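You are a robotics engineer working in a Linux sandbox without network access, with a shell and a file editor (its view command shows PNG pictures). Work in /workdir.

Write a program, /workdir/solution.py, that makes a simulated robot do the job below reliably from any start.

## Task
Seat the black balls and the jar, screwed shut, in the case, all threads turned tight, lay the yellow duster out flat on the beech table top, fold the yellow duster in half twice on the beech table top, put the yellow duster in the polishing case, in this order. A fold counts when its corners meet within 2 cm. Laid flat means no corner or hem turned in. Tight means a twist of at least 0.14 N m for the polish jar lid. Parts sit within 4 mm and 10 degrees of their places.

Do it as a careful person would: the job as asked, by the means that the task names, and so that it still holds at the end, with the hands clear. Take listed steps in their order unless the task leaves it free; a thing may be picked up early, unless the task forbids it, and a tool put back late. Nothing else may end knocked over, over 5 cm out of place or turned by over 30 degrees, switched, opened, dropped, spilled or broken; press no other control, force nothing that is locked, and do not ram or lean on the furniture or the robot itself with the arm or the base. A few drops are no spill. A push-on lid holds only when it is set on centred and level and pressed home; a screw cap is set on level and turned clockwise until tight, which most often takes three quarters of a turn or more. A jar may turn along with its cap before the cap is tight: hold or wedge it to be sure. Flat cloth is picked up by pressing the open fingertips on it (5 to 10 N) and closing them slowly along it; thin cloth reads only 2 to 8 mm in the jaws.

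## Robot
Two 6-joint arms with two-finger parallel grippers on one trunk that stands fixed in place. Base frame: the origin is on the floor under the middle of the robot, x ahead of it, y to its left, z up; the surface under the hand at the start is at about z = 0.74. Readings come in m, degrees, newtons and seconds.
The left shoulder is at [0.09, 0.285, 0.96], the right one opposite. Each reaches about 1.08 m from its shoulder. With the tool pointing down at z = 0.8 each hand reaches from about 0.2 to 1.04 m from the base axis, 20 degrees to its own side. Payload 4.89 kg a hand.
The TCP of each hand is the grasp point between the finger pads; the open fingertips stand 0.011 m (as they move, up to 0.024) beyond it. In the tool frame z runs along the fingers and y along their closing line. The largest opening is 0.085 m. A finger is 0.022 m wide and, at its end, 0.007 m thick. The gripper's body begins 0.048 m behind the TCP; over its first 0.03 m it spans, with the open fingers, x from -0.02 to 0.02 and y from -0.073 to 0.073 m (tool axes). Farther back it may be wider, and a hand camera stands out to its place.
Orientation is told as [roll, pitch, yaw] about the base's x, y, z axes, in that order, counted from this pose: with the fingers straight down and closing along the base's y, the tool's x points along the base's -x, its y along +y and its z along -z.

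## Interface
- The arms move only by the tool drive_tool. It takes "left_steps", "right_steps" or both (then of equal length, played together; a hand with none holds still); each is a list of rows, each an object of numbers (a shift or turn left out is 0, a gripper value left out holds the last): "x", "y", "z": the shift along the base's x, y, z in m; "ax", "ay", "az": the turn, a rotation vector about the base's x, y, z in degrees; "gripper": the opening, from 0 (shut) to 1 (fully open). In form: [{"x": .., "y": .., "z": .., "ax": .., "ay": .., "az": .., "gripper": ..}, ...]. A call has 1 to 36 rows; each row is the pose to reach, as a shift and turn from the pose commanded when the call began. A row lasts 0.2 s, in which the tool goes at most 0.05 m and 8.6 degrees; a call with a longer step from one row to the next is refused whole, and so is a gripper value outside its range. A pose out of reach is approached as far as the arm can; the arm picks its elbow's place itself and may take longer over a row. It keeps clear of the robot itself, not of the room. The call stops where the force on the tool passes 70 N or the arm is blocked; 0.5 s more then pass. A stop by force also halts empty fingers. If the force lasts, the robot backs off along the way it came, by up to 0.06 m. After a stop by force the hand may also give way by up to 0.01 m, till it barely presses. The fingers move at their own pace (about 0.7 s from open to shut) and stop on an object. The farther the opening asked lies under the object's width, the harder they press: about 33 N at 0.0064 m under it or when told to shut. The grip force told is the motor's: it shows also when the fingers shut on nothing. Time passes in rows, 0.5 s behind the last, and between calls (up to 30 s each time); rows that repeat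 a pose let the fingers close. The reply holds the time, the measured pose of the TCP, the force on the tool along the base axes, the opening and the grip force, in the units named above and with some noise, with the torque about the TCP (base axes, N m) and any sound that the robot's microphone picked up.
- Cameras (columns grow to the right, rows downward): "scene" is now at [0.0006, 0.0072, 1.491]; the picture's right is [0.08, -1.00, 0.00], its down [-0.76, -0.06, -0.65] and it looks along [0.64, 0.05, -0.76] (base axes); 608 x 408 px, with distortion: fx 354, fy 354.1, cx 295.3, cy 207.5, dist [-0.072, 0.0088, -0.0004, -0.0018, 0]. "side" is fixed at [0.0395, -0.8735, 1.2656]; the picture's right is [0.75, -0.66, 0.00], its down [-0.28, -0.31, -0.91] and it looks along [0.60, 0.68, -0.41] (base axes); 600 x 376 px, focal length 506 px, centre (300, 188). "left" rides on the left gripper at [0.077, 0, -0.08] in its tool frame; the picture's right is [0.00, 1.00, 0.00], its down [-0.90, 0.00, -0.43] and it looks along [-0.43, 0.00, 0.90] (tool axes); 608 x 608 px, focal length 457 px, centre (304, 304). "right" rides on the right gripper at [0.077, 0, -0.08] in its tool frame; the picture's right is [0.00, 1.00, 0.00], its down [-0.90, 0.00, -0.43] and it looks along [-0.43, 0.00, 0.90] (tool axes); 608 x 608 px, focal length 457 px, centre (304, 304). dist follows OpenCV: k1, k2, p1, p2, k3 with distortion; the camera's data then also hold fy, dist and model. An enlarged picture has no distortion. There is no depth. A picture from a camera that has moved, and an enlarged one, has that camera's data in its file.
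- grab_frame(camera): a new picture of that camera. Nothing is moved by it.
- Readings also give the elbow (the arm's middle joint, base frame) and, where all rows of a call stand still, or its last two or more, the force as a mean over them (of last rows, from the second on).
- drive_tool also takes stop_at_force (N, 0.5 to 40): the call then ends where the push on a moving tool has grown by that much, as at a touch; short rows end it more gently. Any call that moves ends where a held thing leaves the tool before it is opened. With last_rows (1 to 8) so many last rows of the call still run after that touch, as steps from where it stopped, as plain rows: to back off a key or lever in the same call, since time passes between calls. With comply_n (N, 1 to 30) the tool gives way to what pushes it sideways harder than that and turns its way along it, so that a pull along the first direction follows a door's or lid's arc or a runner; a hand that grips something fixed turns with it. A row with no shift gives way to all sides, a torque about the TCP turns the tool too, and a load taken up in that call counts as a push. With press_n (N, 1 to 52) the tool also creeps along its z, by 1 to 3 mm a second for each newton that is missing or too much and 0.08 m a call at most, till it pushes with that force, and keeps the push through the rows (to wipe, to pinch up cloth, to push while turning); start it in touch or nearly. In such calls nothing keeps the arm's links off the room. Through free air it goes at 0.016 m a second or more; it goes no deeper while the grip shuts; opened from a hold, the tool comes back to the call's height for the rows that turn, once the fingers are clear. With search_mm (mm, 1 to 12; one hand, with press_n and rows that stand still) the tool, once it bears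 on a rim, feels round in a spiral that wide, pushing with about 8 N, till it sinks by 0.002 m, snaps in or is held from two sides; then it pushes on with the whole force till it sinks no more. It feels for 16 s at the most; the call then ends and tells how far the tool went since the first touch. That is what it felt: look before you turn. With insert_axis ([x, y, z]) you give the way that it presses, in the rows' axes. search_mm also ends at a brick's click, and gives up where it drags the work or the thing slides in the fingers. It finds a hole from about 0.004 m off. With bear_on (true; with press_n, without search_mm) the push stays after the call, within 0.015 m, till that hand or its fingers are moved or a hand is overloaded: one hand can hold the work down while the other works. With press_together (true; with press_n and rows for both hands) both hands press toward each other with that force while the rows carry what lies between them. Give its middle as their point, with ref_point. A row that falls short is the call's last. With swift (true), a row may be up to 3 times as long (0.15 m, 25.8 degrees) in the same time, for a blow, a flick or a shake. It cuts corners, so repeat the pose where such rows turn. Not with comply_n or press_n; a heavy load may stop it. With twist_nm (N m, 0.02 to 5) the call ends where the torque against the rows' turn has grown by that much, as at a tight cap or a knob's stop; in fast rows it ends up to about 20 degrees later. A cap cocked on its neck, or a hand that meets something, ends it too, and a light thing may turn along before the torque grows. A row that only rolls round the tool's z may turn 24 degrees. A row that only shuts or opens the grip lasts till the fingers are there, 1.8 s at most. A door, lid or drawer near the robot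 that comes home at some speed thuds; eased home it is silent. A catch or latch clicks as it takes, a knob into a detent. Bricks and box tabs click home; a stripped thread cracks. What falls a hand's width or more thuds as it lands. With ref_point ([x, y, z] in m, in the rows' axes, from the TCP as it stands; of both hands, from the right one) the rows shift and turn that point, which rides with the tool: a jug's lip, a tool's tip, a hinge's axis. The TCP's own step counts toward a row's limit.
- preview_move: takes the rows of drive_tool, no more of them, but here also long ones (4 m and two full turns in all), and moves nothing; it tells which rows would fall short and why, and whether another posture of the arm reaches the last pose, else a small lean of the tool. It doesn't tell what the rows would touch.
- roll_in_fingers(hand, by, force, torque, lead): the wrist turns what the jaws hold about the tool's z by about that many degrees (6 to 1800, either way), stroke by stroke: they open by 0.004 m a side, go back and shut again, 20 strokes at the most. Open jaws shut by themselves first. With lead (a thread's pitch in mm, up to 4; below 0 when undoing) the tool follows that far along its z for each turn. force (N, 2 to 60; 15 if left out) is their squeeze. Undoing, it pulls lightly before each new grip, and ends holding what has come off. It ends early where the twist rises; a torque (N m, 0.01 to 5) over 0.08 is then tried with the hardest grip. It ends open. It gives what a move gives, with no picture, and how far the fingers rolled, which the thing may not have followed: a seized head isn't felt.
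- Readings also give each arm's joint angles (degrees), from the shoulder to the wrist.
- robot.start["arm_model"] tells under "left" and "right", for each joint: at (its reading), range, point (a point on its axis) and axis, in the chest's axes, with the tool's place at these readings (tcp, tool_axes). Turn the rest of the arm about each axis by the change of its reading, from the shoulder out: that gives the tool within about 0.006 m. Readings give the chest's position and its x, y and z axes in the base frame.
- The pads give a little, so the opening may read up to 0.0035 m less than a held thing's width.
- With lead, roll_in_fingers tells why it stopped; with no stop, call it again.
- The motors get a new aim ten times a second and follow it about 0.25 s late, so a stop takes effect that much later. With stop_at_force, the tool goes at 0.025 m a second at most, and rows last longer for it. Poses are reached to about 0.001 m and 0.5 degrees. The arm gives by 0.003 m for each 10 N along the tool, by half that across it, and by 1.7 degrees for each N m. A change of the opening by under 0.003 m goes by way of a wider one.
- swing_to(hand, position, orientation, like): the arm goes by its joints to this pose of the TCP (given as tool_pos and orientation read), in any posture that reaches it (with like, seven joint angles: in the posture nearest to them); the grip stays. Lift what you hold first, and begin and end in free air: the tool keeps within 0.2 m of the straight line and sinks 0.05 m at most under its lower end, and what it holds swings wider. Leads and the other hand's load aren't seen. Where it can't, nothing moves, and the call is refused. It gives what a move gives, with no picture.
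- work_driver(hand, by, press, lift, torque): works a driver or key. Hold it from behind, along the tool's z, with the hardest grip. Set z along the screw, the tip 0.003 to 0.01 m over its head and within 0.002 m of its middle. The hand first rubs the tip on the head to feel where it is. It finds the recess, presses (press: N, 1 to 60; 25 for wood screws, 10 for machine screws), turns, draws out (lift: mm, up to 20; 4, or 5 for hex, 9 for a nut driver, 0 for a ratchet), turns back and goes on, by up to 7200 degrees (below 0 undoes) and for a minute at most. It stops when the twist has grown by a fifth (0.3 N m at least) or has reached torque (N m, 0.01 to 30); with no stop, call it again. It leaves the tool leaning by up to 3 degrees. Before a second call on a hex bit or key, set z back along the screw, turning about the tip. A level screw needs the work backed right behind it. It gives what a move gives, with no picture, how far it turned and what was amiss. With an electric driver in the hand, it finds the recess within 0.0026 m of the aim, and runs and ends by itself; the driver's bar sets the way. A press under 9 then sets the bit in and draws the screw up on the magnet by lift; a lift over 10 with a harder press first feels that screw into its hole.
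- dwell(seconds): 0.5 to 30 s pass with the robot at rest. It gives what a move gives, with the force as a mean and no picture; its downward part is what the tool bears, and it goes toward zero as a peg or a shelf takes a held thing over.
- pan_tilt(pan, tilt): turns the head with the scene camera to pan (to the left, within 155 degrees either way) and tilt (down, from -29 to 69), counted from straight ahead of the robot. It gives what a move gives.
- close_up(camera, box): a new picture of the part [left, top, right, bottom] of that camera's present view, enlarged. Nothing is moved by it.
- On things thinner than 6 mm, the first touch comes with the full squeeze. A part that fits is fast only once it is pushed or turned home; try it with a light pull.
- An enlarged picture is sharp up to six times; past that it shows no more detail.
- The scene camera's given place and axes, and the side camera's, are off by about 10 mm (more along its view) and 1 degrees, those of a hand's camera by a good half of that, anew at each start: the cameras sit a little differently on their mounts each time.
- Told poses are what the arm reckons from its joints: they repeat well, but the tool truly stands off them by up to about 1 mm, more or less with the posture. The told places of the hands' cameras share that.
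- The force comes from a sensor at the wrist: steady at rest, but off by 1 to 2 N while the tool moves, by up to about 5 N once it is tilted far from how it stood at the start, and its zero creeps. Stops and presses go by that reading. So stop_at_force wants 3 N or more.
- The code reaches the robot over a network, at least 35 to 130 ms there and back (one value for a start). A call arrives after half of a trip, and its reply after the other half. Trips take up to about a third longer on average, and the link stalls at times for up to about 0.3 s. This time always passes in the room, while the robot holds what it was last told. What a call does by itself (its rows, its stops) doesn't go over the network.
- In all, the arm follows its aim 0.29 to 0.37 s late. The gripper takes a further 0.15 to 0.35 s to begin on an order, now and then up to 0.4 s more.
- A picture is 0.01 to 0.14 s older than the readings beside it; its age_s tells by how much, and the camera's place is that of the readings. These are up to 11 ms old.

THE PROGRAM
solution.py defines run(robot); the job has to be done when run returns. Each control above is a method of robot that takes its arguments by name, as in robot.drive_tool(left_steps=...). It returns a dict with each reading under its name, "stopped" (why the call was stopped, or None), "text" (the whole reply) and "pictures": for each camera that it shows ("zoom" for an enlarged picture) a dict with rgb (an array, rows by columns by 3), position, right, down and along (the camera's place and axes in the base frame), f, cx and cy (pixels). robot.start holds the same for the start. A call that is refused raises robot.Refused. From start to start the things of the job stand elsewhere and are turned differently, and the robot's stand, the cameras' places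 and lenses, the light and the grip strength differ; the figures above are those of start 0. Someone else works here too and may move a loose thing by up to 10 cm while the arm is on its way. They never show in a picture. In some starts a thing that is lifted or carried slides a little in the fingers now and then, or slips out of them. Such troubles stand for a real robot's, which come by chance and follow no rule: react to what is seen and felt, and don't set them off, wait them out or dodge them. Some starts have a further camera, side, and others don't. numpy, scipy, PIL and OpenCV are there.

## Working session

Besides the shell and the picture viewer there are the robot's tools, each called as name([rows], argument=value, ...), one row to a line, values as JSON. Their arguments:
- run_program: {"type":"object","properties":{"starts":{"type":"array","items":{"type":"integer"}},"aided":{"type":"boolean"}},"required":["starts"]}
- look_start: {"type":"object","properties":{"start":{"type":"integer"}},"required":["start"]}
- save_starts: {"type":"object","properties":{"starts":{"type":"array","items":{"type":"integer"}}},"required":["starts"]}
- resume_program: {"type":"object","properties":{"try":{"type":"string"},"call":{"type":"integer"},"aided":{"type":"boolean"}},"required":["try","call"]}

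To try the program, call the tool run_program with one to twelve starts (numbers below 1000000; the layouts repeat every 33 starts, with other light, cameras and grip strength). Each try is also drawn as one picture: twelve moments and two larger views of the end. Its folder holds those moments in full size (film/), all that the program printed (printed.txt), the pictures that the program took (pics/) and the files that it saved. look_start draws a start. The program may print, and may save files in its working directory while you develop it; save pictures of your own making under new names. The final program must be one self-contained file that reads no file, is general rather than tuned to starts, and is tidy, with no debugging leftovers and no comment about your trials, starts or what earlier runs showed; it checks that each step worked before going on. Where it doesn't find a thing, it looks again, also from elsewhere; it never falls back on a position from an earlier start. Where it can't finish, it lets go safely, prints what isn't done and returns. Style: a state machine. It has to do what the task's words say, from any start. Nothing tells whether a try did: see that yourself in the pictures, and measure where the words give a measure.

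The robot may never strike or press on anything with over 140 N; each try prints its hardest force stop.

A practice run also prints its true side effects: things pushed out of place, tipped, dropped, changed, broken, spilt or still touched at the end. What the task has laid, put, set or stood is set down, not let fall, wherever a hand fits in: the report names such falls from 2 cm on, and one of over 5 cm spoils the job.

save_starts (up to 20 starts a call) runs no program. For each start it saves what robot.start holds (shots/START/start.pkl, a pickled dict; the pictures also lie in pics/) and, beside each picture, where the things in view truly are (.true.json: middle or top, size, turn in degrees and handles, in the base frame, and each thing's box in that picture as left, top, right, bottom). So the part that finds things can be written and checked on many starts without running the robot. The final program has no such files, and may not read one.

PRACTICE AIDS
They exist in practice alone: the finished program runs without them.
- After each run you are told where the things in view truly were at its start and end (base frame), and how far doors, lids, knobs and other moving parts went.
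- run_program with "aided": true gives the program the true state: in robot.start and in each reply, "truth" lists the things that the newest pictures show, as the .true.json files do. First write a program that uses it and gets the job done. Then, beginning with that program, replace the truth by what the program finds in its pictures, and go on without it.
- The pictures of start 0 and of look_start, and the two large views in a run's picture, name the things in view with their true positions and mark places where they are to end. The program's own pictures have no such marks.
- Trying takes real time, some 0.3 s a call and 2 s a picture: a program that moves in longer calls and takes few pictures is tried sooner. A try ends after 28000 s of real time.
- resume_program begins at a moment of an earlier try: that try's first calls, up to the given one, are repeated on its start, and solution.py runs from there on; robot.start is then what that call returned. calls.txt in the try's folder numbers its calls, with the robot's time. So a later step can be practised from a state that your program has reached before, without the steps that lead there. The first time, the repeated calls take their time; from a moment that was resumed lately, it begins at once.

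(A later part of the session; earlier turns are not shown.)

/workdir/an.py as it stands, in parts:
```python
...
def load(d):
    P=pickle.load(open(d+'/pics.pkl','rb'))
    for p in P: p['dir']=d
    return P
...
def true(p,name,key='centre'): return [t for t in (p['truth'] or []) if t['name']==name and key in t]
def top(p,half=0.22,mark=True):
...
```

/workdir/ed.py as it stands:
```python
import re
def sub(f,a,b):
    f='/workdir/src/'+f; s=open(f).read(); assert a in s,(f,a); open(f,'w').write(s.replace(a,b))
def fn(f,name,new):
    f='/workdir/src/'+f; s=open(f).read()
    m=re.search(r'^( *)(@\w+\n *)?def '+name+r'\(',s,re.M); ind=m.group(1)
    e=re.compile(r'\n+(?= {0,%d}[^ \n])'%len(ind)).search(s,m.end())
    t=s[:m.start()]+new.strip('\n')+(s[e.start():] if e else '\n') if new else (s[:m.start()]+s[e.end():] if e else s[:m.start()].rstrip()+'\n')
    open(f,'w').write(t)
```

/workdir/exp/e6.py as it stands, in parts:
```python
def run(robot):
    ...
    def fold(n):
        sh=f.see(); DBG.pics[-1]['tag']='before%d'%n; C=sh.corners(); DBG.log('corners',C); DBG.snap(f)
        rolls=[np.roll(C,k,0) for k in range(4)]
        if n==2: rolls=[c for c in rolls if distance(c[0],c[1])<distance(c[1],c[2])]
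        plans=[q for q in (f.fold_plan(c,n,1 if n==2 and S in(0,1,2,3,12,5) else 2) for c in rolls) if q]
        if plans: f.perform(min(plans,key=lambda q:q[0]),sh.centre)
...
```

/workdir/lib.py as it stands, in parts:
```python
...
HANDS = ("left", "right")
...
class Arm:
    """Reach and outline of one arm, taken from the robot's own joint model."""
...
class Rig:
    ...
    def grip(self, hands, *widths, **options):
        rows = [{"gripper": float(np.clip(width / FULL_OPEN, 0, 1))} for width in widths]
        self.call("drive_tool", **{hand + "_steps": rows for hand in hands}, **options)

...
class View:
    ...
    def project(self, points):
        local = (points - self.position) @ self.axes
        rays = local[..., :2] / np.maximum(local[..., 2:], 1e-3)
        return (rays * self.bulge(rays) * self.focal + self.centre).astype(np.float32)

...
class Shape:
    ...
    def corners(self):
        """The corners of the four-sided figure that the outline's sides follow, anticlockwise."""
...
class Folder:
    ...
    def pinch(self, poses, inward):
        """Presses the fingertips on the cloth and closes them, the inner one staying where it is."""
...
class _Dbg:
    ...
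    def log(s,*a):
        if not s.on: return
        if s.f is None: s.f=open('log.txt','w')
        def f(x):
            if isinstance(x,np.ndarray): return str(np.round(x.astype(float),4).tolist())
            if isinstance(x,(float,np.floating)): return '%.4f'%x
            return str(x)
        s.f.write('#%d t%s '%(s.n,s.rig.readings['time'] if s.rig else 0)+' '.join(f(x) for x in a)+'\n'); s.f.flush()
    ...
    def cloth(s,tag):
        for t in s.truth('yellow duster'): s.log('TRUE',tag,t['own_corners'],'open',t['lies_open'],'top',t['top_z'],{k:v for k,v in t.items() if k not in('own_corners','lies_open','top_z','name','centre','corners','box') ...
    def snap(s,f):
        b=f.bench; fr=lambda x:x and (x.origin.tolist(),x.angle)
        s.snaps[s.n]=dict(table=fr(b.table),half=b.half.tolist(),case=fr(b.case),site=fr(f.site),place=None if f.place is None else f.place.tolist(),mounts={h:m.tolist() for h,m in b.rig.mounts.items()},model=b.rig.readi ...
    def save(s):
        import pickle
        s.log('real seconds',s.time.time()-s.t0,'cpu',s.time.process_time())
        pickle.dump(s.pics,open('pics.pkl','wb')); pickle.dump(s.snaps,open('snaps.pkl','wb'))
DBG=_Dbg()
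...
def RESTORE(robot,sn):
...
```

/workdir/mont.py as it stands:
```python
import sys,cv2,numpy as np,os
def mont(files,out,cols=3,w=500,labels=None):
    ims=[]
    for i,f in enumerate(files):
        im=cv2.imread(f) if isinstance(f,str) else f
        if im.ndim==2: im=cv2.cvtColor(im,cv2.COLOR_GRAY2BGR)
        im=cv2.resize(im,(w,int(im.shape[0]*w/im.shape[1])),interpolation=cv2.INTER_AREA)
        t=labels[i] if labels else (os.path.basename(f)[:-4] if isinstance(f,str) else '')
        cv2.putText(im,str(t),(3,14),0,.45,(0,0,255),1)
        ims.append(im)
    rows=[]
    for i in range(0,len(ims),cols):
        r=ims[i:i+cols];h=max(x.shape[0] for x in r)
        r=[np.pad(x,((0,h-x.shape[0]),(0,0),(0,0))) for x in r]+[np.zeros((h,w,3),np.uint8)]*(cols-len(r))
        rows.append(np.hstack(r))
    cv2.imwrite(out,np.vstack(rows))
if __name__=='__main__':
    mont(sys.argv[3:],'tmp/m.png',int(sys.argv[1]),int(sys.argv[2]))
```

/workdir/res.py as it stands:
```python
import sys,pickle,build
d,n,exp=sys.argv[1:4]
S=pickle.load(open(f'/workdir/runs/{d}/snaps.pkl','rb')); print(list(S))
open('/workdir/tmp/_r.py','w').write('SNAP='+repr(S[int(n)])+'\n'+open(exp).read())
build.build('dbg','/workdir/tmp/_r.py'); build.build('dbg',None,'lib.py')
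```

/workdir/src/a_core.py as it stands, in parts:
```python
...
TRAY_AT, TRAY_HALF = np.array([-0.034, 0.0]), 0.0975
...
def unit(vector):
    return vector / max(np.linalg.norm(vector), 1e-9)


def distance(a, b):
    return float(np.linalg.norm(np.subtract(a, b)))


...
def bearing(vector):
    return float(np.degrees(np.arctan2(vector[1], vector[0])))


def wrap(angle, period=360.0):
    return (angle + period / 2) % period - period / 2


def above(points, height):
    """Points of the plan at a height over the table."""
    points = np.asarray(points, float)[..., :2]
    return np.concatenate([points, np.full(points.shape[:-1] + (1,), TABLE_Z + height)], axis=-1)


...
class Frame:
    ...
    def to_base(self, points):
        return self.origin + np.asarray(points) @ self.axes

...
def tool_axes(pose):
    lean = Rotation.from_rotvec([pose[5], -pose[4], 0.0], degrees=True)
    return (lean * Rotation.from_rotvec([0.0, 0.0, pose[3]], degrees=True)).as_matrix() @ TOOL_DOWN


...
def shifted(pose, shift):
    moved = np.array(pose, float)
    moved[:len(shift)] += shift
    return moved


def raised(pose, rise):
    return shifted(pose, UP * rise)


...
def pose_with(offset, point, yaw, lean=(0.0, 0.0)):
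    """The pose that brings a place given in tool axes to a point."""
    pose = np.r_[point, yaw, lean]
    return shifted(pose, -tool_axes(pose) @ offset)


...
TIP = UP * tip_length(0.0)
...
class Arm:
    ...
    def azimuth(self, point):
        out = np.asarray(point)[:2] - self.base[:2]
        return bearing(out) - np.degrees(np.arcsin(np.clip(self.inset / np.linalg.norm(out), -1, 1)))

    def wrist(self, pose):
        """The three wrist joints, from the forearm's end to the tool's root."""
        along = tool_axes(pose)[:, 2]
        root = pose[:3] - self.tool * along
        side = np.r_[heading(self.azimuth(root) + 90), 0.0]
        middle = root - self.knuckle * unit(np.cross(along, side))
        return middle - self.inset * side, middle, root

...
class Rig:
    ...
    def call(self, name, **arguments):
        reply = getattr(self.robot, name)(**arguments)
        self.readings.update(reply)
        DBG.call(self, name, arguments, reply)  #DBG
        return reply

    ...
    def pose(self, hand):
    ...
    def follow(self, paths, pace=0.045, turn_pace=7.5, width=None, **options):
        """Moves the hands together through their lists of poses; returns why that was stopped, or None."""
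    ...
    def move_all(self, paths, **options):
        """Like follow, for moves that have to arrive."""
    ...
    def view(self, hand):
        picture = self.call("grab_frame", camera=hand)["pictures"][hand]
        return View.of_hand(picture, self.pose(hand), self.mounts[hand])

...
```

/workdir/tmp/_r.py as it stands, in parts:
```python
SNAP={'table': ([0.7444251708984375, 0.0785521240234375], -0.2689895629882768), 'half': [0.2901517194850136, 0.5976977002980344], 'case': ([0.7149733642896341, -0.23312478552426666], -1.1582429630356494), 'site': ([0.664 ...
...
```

View /workdir/tmp/m.png

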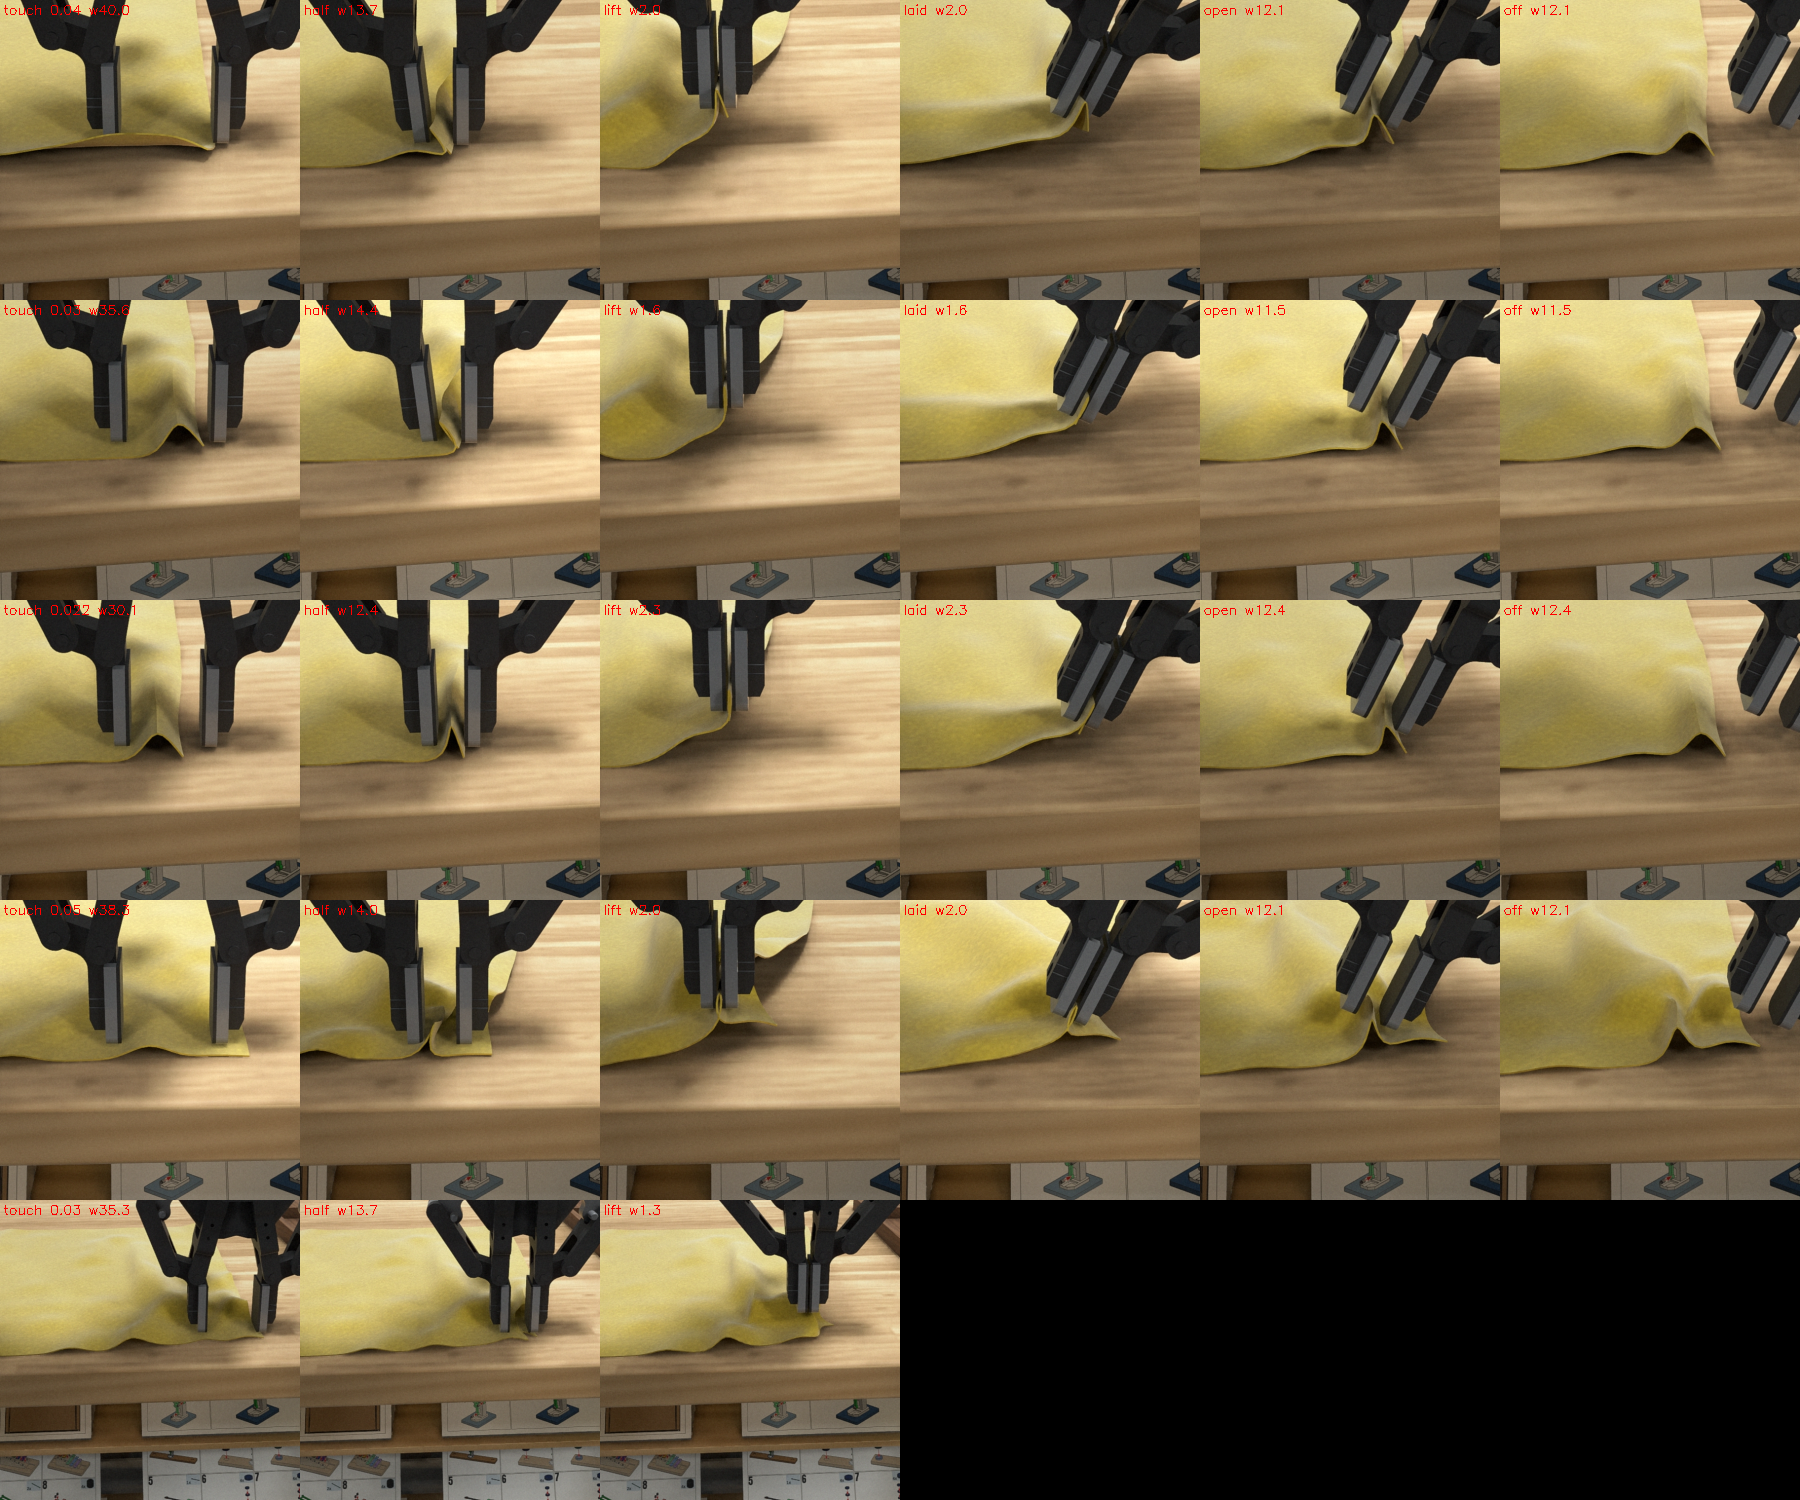

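```bash
cd /workdir; grep -E "TRUE (seen|lift|off)" runs/014_start9/log.txt | cut -c1-160; tail -2 runs/014_start9/log.txt | cut -c1-400
```

```text
#5 t471.7 TRUE seen [[0.514, 0.286, 0.753], [0.494, -0.004, 0.753], [0.779, -0.029, 0.741], [0.8, 0.263, 0.741]] open 0.9900 top 0.7540 {}
#15 t497.8 TRUE lift [[0.509, 0.283, 0.753], [0.488, 0.029, 0.761], [0.772, -0.032, 0.741], [0.797, 0.262, 0.741]] open 0.9400 top 0.7730 {}
#21 t502.5 TRUE off [[0.503, 0.28, 0.751], [0.483, -0.005, 0.745], [0.776, -0.031, 0.741], [0.793, 0.26, 0.741]] open 0.9900 top 0.7550 {}
#27 t515.3 TRUE seen [[0.503, 0.28, 0.751], [0.483, -0.005, 0.745], [0.776, -0.031, 0.741], [0.793, 0.26, 0.741]] open 0.9900 top 0.7550 {}
#37 t540.1 TRUE lift [[0.502, 0.276, 0.752], [0.485, 0.027, 0.759], [0.774, -0.033, 0.741], [0.791, 0.26, 0.741]] open 0.9500 top 0.7720 {}
#43 t544.9 TRUE off [[0.498, 0.273, 0.751], [0.483, -0.013, 0.742], [0.778, -0.032, 0.741], [0.788, 0.26, 0.741]] open 0.9900 top 0.7520 {}
#49 t557.8 TRUE seen [[0.498, 0.273, 0.751], [0.483, -0.013, 0.742], [0.778, -0.032, 0.741], [0.788, 0.26, 0.741]] open 0.9900 top 0.7520 {}
#59 t582.6 TRUE lift [[0.497, 0.27, 0.752], [0.484, 0.009, 0.758], [0.777, -0.034, 0.741], [0.786, 0.26, 0.741]] open 0.9700 top 0.7730 {}
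#65 t587.4 TRUE off [[0.484, 0.255, 0.751], [0.483, -0.03, 0.742], [0.779, -0.036, 0.741], [0.774, 0.256, 0.741]] open 0.9900 top 0.7520 {}
#71 t600.2 TRUE seen [[0.484, 0.255, 0.751], [0.483, -0.03, 0.742], [0.779, -0.036, 0.741], [0.774, 0.256, 0.741]] open 0.9900 top 0.7520 {}
#81 t620.4 TRUE lift [[0.481, 0.251, 0.752], [0.496, -0.006, 0.748], [0.759, -0.048, 0.741], [0.771, 0.247, 0.741]] open 0.9200 top 0.7730 {}
#87 t625.2 TRUE off [[0.47, 0.234, 0.752], [0.485, -0.04, 0.744], [0.766, -0.048, 0.741], [0.76, 0.244, 0.741]] open 0.9600 top 0.7570 {}
#93 t637.9 TRUE seen [[0.47, 0.234, 0.752], [0.485, -0.04, 0.744], [0.766, -0.048, 0.741], [0.76, 0.244, 0.741]] open 0.9600 top 0.7570 {}
#103 t658.3 TRUE lift [[0.471, 0.236, 0.752], [0.503, -0.029, 0.741], [0.763, -0.05, 0.741], [0.76, 0.244, 0.741]] open 0.9300 top 0.7720 {}
#104 t661.1   . drive_tool {'left_steps': 10} l [0.4902, 0.1124, 0.7805] [-182.8, 2.3, -33.2] w 0.0013 g 43.8000 F [-0.5, 0.3, 2.4] Tz 0.0500 left hand out of reach, approached as far as the arm can: row 10 (row 10: joint 6 at its end (1 is at the shoulder); short by 0.017 m and 6.0 degrees)
#104 t661.1 real seconds 256.2928 cpu 2.7131
```

```bash
cd /workdir; python3 - <<'E'
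from an import *
st=pickle.load(open('shots/0/start.pkl','rb'))
for h in HANDS:
    m=st['arm_model'][h]
    for k in m: print(h,k,np.round(np.array(m[k],float),3).tolist())
    a=Arm(m,np.array(st['chest position'])); print(vars(a))
for s in range(33):
    T=json.load(open(glob.glob(f'shots/{s}/pics/*scene.true.json')[0]))
    T=T if isinstance(T,list) else T.get('things',T)
    o={}
    for t in T:
        if t['name'] in('beech table top','polishing case','yellow duster'): o[t['name'][:5]]=(t.get('centre') or t.get('top'))[:2]
    print(s,o,end=' | ')
E
```

```text
left at [-12.62, 12.15, 0.0, 97.65, 109.84, 90.0, -12.64]
left range [[-170.0, 170.0], [-95.0, 112.0], [0.0, 0.0], [2.0, 164.0], [-66.0, 273.0], [-170.0, 170.0], [-175.0, 175.0]]
left point [[0.06, 0.42, 0.0], [0.09, 0.285, 0.0], [0.09, 0.285, 0.0], [0.149, 0.433, 0.416], [0.509, 0.513, 0.283], [0.536, 0.389, 0.283], [0.634, 0.411, 0.183]]
left axis [[0.0, 0.0, -1.0], [-0.218, 0.976, 0.0], [0.0, 0.0, 0.0], [-0.218, 0.976, 0.0], [0.218, -0.976, 0.0], [0.976, 0.218, 0.001], [-0.001, -0.0, 1.0]]
left slides [0.0, 0.0, 0.0, 0.0, 0.0, 0.0, 0.0]
left tcp [0.634, 0.411, 0.041]
left tool_axes [[-1.0, 0.0, -0.001], [0.0, 1.0, 0.0], [0.001, 0.0, -1.0]]
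{'base': array([0.06  , 0.4201, 0.9601]), 'upper': np.float64(0.425041378777811), 'fore': np.float64(0.39210253837457165), 'inset': np.float64(-0.13402773), 'knuckle': np.float64(0.09997080000000001), 'tool': np.float64(0.24206081)}
right at [7.2, -0.4, 0.0, 107.08, 106.68, 90.0, 7.17]
right range [[-170.0, 170.0], [-95.0, 112.0], [0.0, 0.0], [2.0, 164.0], [-66.0, 273.0], [-170.0, 170.0], [-175.0, 175.0]]
right point [[0.06, -0.42, 0.0], [0.043, -0.283, 0.0], [0.043, -0.283, 0.0], [0.056, -0.413, 0.425], [0.429, -0.366, 0.312], [0.413, -0.24, 0.312], [0.512, -0.228, 0.212]]
right axis [[0.0, 0.0, 1.0], [-0.125, 0.992, 0.0], [0.0, 0.0, 0.0], [-0.125, 0.992, 0.0], [0.125, -0.992, 0.0], [-0.992, -0.125, 0.0], [-0.0, 0.0, -1.0]]
right slides [0.0, 0.0, 0.0, 0.0, 0.0, 0.0, 0.0]
right tcp [0.512, -0.228, 0.07]
right tool_axes [[-1.0, -0.0, 0.0], [-0.0, 1.0, 0.0], [-0.0, 0.0, -1.0]]
{'base': array([ 0.06  , -0.4199,  0.9601]), 'upper': np.float64(0.4250021534761884), 'fore': np.float64(0.39196714948426803), 'inset': np.float64(0.13397531999999998), 'knuckle': np.float64(0.1000051), 'tool': np.float64(0.24199008)}
0 {'yello': [0.62, 0.368], 'beech': [0.743, 0.08], 'polis': [0.713, -0.235]} | 1 {'yello': [0.674, 0.459], 'beech': [0.743, 0.08], 'polis': [0.713, -0.235]} | 2 {'yello': [0.786, 0.46], 'beech': [0.793, 0.13], 'polis': [0.763, -0.185]} | 3 {'yello': [0.77, 0.311], 'beech': [0.843, 0.03], 'polis': [0.779, -0.285]} | 4 {'yello': [0.774, 0.408], 'beech': [0.793, 0.08], 'polis': [0.763, -0.235]} | 5 {'yello': [0.658, 0.503], 'beech': [0.793, 0.13], 'polis': [0.763, -0.185]} | 6 {'yello': [0.647, 0.259], 'beech': [0.693, -0.02], 'polis': [0.663, -0.335]} | 7 {'yello': [0.69, 0.392], 'beech': [0.743, 0.03], 'polis': [0.713, -0.285]} | 8 {'yello': [0.831, 0.384], 'beech': [0.843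, 0.03], 'polis': [0.813, -0.285]} | 9 {'yello': [0.693, 0.479], 'beech': [0.743, 0.08], 'polis': [0.713, -0.235]} | 10 {'yello': [0.912, -0.26], 'beech': [0.688, -0.504], 'polis': [0.42, -0.682]} | 11 {'yello': [0.645, 0.368], 'beech': [0.743, 0.03], 'polis': [0.713, -0.285]} | 12 {'yello': [0.776, 0.351], 'beech': [0.793, 0.03], 'polis': [0.763, -0.285]} | 13 {'yello': [0.79, 0.256], 'beech': [0.893, -0.12], 'polis': [0.829, -0.435]} | 14 {'yello': [0.801, 0.355], 'beech': [0.843, 0.08], 'polis': [0.813, -0.235]} | 15 {'yello': [0.78, 0.345], 'beech': [0.793, -0.02], 'polis': [0.763, -0.335]} | 16 {'yello': [0.67, 0.233], 'beech': [0.743, -0.07], 'polis': [0.713, -0.385]} | 17 {'yello': [0.577, 0.387], 'beech': [0.643, 0.03], 'polis': [0.613, -0.285]} | 18 {'yello': [0.696, 0.377], 'beech': [0.843, 0.03], 'polis': [0.813, -0.285]} | 19 {'yello': [0.682, 0.378], 'beech': [0.743, 0.03], 'polis': [0.713, -0.285]} | 20 {'yello': [0.851, 0.407], 'beech': [0.893, 0.13], 'polis': [0.863, -0.185]} | 21 {'yello': [0.577, 0.402], 'beech': [0.693, 0.08], 'polis': [0.663, -0.235]} | 22 {'yello': [0.745, 0.397], 'beech': [0.793, 0.08], 'polis': [0.763, -0.235]} | 23 {'yello': [0.611, 0.491], 'beech': [0.743, 0.18], 'polis': [0.713, -0.135]} | 24 {'yello': [0.85, 0.206], 'beech': [0.893, -0.12], 'polis': [0.863, -0.435]} | 25 {'yello': [0.857, 0.317], 'beech': [0.893, -0.02], 'polis': [0.863, -0.335]} | 26 {'yello': [0.657, 0.451], 'beech': [0.793, 0.13], 'polis': [0.763, -0.185]} | 27 {'yello': [0.666, 0.38], 'beech': [0.743, 0.13], 'polis': [0.713, -0.185]} | 28 {'yello': [0.823, 0.329], 'beech': [0.843, 0.03], 'polis': [0.813, -0.285]} | 29 {'yello': [0.717, 0.453], 'beech': [0.743, 0.13], 'polis': [0.713, -0.185]} | 30 {'yello': [0.717, 0.471], 'beech': [0.743, 0.13], 'polis': [0.713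, -0.185]} | 31 {'yello': [0.896, 0.485], 'beech': [0.943, 0.13], 'polis': [0.913, -0.185]} | 32 {'yello': [0.694, 0.302], 'beech': [0.743, -0.07], 'polis': [0.713, -0.385]} | 
```

```bash
cd /workdir; python3 - <<'E'
from ed import *
fn('a_core.py','spare','''
    def spare(self, pose):
        """The stretch that the arm has left at a pose; below zero it is out of reach."""
        end, middle, root = self.wrist(pose)
        roughly = pose[3] - self.azimuth(root)
        roll = roughly + wrap(bearing((middle - root) @ tool_axes(pose)) - roughly)
        return self.upper + self.fore - 0.010 - distance(end, self.base) if abs(roll) < 165 else -1.0
''')
E
cat > exp/e8.py <<'E'
def run(robot):
    rig,b,f=RESTORE(robot,SNAP)
    def see(t):
        sh=f.see(); DBG.pics[-1]['tag']='duster'; return sh
    def side(t): rig.call('grab_frame',camera='scene'); DBG.pics[-1]['tag']='side '+t; DBG.cloth(t)
    def go(pts,way,width,follow,L,ends,way2,drag=0.04,out=0.05):
        P['width']=width; P['follow']=follow
        yaw={h:rig.arms[h].azimuth(p)+wrap(bearing(way)+90-rig.arms[h].azimuth(p),180) for h,p in pts.items()}
        f.pinch({h:pose_with(TIP,above(p,0),yaw[h]) for h,p in pts.items()},lambda pose:-way)
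        rig.move_all({h:[pose_with(TIP,above(p,L+0.04),yaw[h])] for h,p in pts.items()},pace=0.015); side('hang')
        tn=wrap(bearing(way2)-bearing(way))
        st=[(L+drag,L+0.04,0),(L+drag,L+0.01,0),(L*0.55,L*0.7,25),(0.02,0.03,40),(0,0.014,40)]
        rig.move_all({h:[pose_with(TIP,above(ends[h]-s*way2,z),yaw[h]+tn,-t*way2) for s,z,t in st] for h in pts},pace=0.015); side('laid')
        rig.follow({h:[raised(rig.pose(h),0.004)] for h in pts},width=0.02)
        rig.move_all({h:[shifted(rig.pose(h),np.r_[out*way2,0.012]),shifted(rig.pose(h),np.r_[out*way2,0.1])] for h in pts},pace=0.012)
    try:
        sh=see('flat'); C=np.roll(sh.corners(),-np.argmin(sh.corners().sum(1)),0) # nr, fr, fl, nl
        way=unit(C[0]+C[3]-C[1]-C[2]); r,l=(C[0]+C[1])/2,(C[2]+C[3])/2; u=unit(l-r)
        pts={'left':l-0.016*u,'right':r+0.016*u}
        go(pts,way,0.06,0,0.116,{h:p+0.08*way for h,p in pts.items()},way)
        sh=see('f1'); C=np.roll(sh.corners(),-np.argmin(sh.corners().sum(1)),0); DBG.log(C)
        way=unit(C[0]+C[1]-C[3]-C[2]); c=C.mean(0)
        go({'right':c},way,0.06,0,0.116,{'right':c+0.06*way},way)
        sh=see('f2'); C=np.roll(sh.corners(),-np.argmin(sh.corners().sum(1)),0); DBG.log(C)
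        way=unit(C[0]+C[1]-C[3]-C[2]); c=(C[0]+C[1])/2; w2=-b.case.axes[1]
        go({'right':c-0.012*way},way,0.04,1,0.114,{'right':b.case.to_base(TRAY_AT)+0.045*w2},w2,0.02)
        f.place=b.case.to_base(TRAY_AT); see('in')
    finally: DBG.save()
E
cat > tmp/show.py <<'E'
from an import *
import os
P=load(os.environ['D']);ims=[];lab=[]
for p in P:
    if p['tag']=='duster': ims.append(top(p,0.19))
    elif p['tag'] in('pinched','laid'): ims.append(cv2.imdecode(p['pic']['rgb'],1)[300:,150:458,::-1].copy())
    elif p['tag'].startswith('side'):
        v=view(p);t=true(p,'yellow duster')
        if not t: continue
        u=v.project(np.array(t[0]['centre']));ims.append(cv2.resize(cv2.getRectSubPix(v.rgb[...,::-1].copy(),(150,150),tuple(map(float,u))),(300,300)))
    else: continue
    lab.append(f"{p['n']} {p['tag']}")
mont(ims,'tmp/m.png',int(os.environ.get('C',5)),int(os.environ.get('W',300)),lab)
E
python3 res.py 009_start9 249 exp/e8.py 2>&1 | tail -3
```

```text
[174, 190, 208, 230, 249, 272, 293, 311]
```

resume_program(try="009_start9", call=249, aided=true)

```text
start 9: the program ran to its end; ended at 604 s after 65 calls; force stops 0; side effects: none; picture: runs/015_start9/film.png
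truly, at the start (base frame, m): polish jar middle [0.52, -0.039, 0.763], turned -142.0 degrees; black ball middle [0.553, -0.45, 0.746], turned -70.0 degrees; black ball middle [0.497, -0.233, 0.746], turned 177.0 degrees; polish jar lid middle [0.487, -0.127, 0.746], turned 172.0 degrees; yellow duster middle [0.693, 0.479, 0.753], its own corners [[0.721, 0.483, 0.741], [0.749, 0.377, 0.742], [0.618, 0.484, 0.742], [0.691, 0.62, 0.741]], 24% lying open; beech table top top [0.743, 0.08, 0.74], turned 90.0 degrees; polishing case top [0.679, -0.235, 0.745], turned -90.0 degrees; ball rest middle [0.517, -0.318, 0.744], turned 0.0 degrees; polishing case middle [0.713, -0.235, 0.75], turned -90.0 degrees
truly, at the end (base frame, m): polish jar middle [0.806, -0.238, 0.767], turned -152.0 degrees; black ball middle [0.806, -0.309, 0.762], turned -65.0 degrees; black ball middle [0.805, -0.168, 0.762], turned -160.0 degrees; polish jar lid middle [0.806, -0.238, 0.788], turned 65.0 degrees; yellow duster middle [0.672, -0.182, 0.755], its own corners [[0.651, -0.054, 0.741], [0.636, -0.065, 0.741], [0.762, -0.171, 0.761], [0.751, -0.154, 0.76]], 32% lying open; beech table top top [0.743, 0.08, 0.74], turned 90.0 degrees; polishing case top [0.68, -0.239, 0.745], turned -90.0 degrees; polishing case middle [0.714, -0.238, 0.75], turned -90.0 degrees; ball rest middle [0.517, -0.318, 0.744], turned 0.0 degrees
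```

```bash
cd /workdir; D=runs/015_start9 python3 - < tmp/show.py; grep -E "TRUE|press_n" runs/015_start9/log.txt | cut -c1-290
```

```text
#4 t470.4 TRUE seen [[0.514, 0.286, 0.753], [0.494, -0.004, 0.753], [0.779, -0.029, 0.741], [0.8, 0.263, 0.741]] open 0.9900 top 0.7540 {}
#9 t492.5   . drive_tool {'left_steps': 12, 'right_steps': 12, 'press_n': 7} l [0.6525, 0.26, 0.7651] [85.6, 0.2, 0.2] w 0.0023 g 43.6000 F [-0.5, 0.7, 8.4] Tz 0.0000 r [0.6347, -0.0015, 0.7653] [85.8, 0.2, 0.2] w 0.0023 g 44.4000 F [-0.6, -1.2, 7.6] Tz 0.0200 
#15 t497.8 TRUE hang [[0.63, 0.279, 0.787], [0.611, -0.012, 0.792], [0.622, -0.017, 0.781], [0.64, 0.27, 0.777]] open 0.1100 top 0.9140 {}
#17 t503.4 TRUE laid [[0.687, 0.277, 0.741], [0.662, -0.015, 0.741], [0.669, -0.022, 0.741], [0.691, 0.271, 0.741]] open 0.4500 top 0.7660 {}
#23 t519.2 TRUE seen [[0.687, 0.277, 0.741], [0.663, -0.015, 0.741], [0.669, -0.022, 0.741], [0.691, 0.271, 0.741]] open 0.4700 top 0.7650 {}
#28 t537.5   . drive_tool {'right_steps': 12, 'press_n': 7} r [0.6161, 0.1308, 0.7655] [-4.0, 0.0, 0.4] w 0.0023 g 44.0000 F [-0.7, 0.2, 7.0] Tz 0.0000 
#33 t542.7 TRUE hang [[0.671, 0.127, 0.758], [0.67, 0.12, 0.763], [0.675, 0.122, 0.779], [0.678, 0.133, 0.78]] open 0.0700 top 0.9230 {}
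#35 t548.5 TRUE laid [[0.677, 0.203, 0.741], [0.668, 0.198, 0.741], [0.683, 0.178, 0.743], [0.685, 0.181, 0.742]] open 0.2500 top 0.7820 {}
#41 t561.8 TRUE seen [[0.677, 0.202, 0.741], [0.668, 0.198, 0.741], [0.683, 0.178, 0.743], [0.685, 0.181, 0.742]] open 0.2600 top 0.7790 {}
#46 t577.1   . drive_tool {'right_steps': 12, 'press_n': 7} r [0.6143, 0.073, 0.7681] [-0.4, 0.5, -0.1] w 0.0016 g 44.0000 F [-2.8, -2.5, 5.9] Tz 0.0100 
#51 t582.1 TRUE hang [[0.668, 0.095, 0.741], [0.654, 0.09, 0.741], [0.679, 0.053, 0.764], [0.679, 0.064, 0.76]] open 0.1100 top 0.8980 {}
#53 t589.1 TRUE laid [[0.654, -0.05, 0.741], [0.639, -0.06, 0.741], [0.764, -0.168, 0.761], [0.752, -0.151, 0.76]] open 0.3200 top 0.7810 {}
#64 t604.0 TRUE seen [[0.651, -0.054, 0.741], [0.636, -0.065, 0.741], [0.762, -0.171, 0.761], [0.751, -0.154, 0.76]] open 0.3200 top 0.7820 {}
```

View /workdir/tmp/m.png

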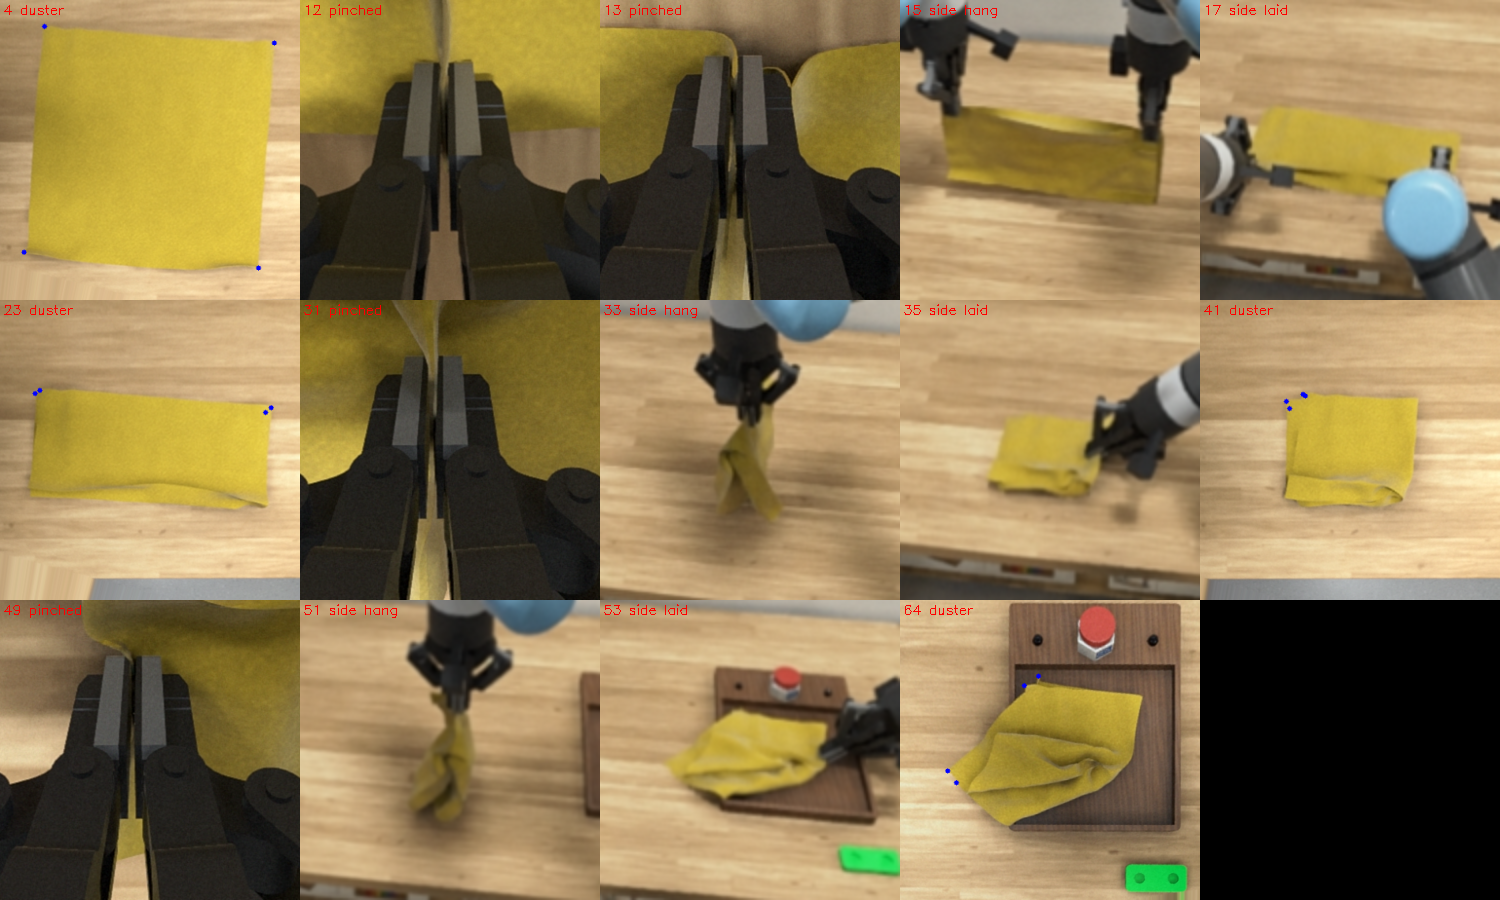

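```bash
cd /workdir; python3 - <<'E'
s=open('exp/e8.py').read()
s=s.replace("        tn=wrap(","""        if len(pts)==2:
            u=unit(pts['left']-pts['right']); sg={'left':1,'right':-1}
            for k in (1,2,3): rig.move_all({h:[pose_with(TIP,above(p+sg[h]*u*0.001*k,L+0.04),yaw[h])] for h,p in pts.items()}); rig.grip(HANDS,0,0,0)
            ends={h:ends[h]+sg[h]*u*0.002 for h in pts}; side('taut')
        tn=wrap(""")
s=s.replace("(L*0.55,L*0.7,25),(0.02,0.03,40),(0,0.014,40)","(L*0.6,L*0.7,35),(0.025,0.03,50),(0,0.012,50)").replace("0.016*u","0.03*u").replace("0.06,0,0.116","0.05,0,0.121")
s=s.replace("0.004)] for h in pts},width=0.02","0.004)] for h in pts},width=0.012").replace("np.r_[out*way2,0.012]","np.r_[out*way2,0.0]")
s=s[:s.index("        way=unit(C[0]+C[1]-C[3]-C[2]); c=(C[0]+C[1])/2")]+"        DBG.snap(f)\n    finally: DBG.save()\n"
open('exp/e9.py','w').write(s)
E
python3 res.py 009_start9 249 exp/e9.py 2>&1 | tail -3
```

```text
[174, 190, 208, 230, 249, 272, 293, 311]
```

resume_program(try="009_start9", call=249, aided=true)

```text
start 9: the program ran to its end; ended at 569 s after 49 calls; force stops 0; side effects: none; picture: runs/016_start9/film.png
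truly, at the start (base frame, m): polish jar middle [0.52, -0.039, 0.763], turned -142.0 degrees; black ball middle [0.553, -0.45, 0.746], turned -70.0 degrees; black ball middle [0.497, -0.233, 0.746], turned 177.0 degrees; polish jar lid middle [0.487, -0.127, 0.746], turned 172.0 degrees; yellow duster middle [0.693, 0.479, 0.753], its own corners [[0.721, 0.483, 0.741], [0.749, 0.377, 0.742], [0.618, 0.484, 0.742], [0.691, 0.62, 0.741]], 24% lying open; beech table top top [0.743, 0.08, 0.74], turned 90.0 degrees; polishing case top [0.679, -0.235, 0.745], turned -90.0 degrees; ball rest middle [0.517, -0.318, 0.744], turned 0.0 degrees; polishing case middle [0.713, -0.235, 0.75], turned -90.0 degrees
truly, at the end (base frame, m): polish jar middle [0.807, -0.234, 0.767], turned -153.0 degrees; black ball middle [0.807, -0.304, 0.762], turned -59.0 degrees; polish jar lid middle [0.807, -0.234, 0.788], turned 64.0 degrees; yellow duster middle [0.588, 0.14, 0.751], its own corners [[0.623, 0.215, 0.741], [0.615, 0.207, 0.751], [0.671, 0.187, 0.756], [0.607, 0.201, 0.767]], 24% lying open; beech table top top [0.743, 0.08, 0.74], turned 90.0 degrees; polishing case top [0.681, -0.233, 0.745], turned -91.0 degrees; ball rest middle [0.517, -0.318, 0.744], turned 0.0 degrees
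```

```bash
cd /workdir; D=runs/016_start9 python3 - < tmp/show.py; grep -E "TRUE|press_n|steps': 3" runs/016_start9/log.txt | cut -c1-290; tail -2 runs/016_start9/calls.txt
```

```text
#4 t470.4 TRUE seen [[0.514, 0.286, 0.753], [0.494, -0.004, 0.753], [0.779, -0.029, 0.741], [0.8, 0.263, 0.741]] open 0.9900 top 0.7540 {}
#9 t487.9   . drive_tool {'left_steps': 12, 'right_steps': 12, 'press_n': 7} l [0.6511, 0.2454, 0.7651] [86.3, 0.1, 0.2] w 0.0020 g 43.8000 F [-1.7, 0.1, 6.7] Tz 0.0100 r [0.6366, 0.0129, 0.767] [86.2, 0.4, 0.5] w 0.0020 g 43.6000 F [0.4, -0.5, 7.1] Tz -0.0100 
#10 t489.2   . drive_tool {'left_steps': 3, 'right_steps': 3} l [0.6511, 0.2456, 0.766] [86.3, 0.0, 0.1] w 0.0020 g 43.0000 F [-0.7, -0.2, 0.5] Tz 0.0100 r [0.6351, 0.0125, 0.7676] [86.2, 0.2, 0.3] w 0.0020 g 43.7000 F [-0.6, -0.3, -0.1] Tz 0.0000 
#15 t493.2 TRUE hang [[0.625, 0.286, 0.812], [0.623, 0.012, 0.789], [0.643, -0.022, 0.782], [0.635, 0.261, 0.767]] open 0.1600 top 0.9150 {}
#17 t495.5   . drive_tool {'left_steps': 3, 'right_steps': 3} l [0.6508, 0.2475, 0.9249] [85.8, -0.1, -0.1] w 0.0020 g 43.6000 F [-0.8, -1.4, -0.2] Tz 0.0100 r [0.6348, 0.0113, 0.9252] [85.8, 0.0, 0.0] w 0.0020 g 43.8000 F [0.3, 1.1, -1.2] Tz 0.0000 
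#19 t497.7   . drive_tool {'left_steps': 3, 'right_steps': 3} l [0.6508, 0.2483, 0.925] [85.8, -0.1, -0.1] w 0.0020 g 43.1000 F [-0.5, -1.8, -0.4] Tz 0.0100 r [0.6349, 0.0108, 0.925] [85.8, 0.0, 0.0] w 0.0020 g 43.5000 F [-0.3, 0.9, -1.0] Tz 0.0100 
#21 t499.9   . drive_tool {'left_steps': 3, 'right_steps': 3} l [0.6507, 0.2485, 0.9252] [85.8, 0.4, -0.1] w 0.0020 g 43.6000 F [-1.3, -3.3, 0.0] Tz 0.0000 r [0.6345, 0.0094, 0.925] [85.8, 0.0, 0.1] w 0.0020 g 43.7000 F [0.2, 3.0, -1.2] Tz 0.0000 
#22 t499.9 TRUE taut [[0.628, 0.285, 0.812], [0.62, 0.017, 0.79], [0.634, -0.021, 0.78], [0.639, 0.262, 0.767]] open 0.1500 top 0.9150 {}
#24 t505.9 TRUE laid [[0.635, 0.281, 0.741], [0.635, 0.011, 0.741], [0.673, -0.027, 0.741], [0.701, 0.264, 0.741]] open 0.4900 top 0.7680 {}
#30 t522.0 TRUE seen [[0.596, 0.304, 0.741], [0.632, 0.022, 0.741], [0.675, -0.003, 0.741], [0.661, 0.289, 0.741]] open 0.5200 top 0.7640 {}
#35 t544.0   . drive_tool {'right_steps': 12, 'press_n': 7} r [0.5927, 0.144, 0.7655] [4.9, 0.3, 0.3] w 0.0049 g 9.3000 F [0.0, 0.0, 6.9] Tz -0.0100 
#36 t546.0   . drive_tool {'right_steps': 3} r [0.5922, 0.1428, 0.7671] [5.0, 0.1, 0.2] w 0.0023 g 44.0000 F [-0.3, -0.4, -0.9] Tz 0.0200 
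#40 t549.8 TRUE hang [[0.635, 0.138, 0.77], [0.629, 0.138, 0.774], [0.645, 0.167, 0.781], [0.633, 0.203, 0.794]] open 0.1100 top 0.9230 {}
#42 t556.0 TRUE laid [[0.623, 0.215, 0.741], [0.615, 0.206, 0.751], [0.672, 0.185, 0.755], [0.616, 0.199, 0.774]] open 0.2300 top 0.7830 {}
#48 t569.4 TRUE seen [[0.623, 0.215, 0.741], [0.615, 0.207, 0.751], [0.671, 0.187, 0.756], [0.607, 0.201, 0.767]] open 0.2400 top 0.7760 {}
297 569.4 s dwell
298 569.4 s grab_frame
```

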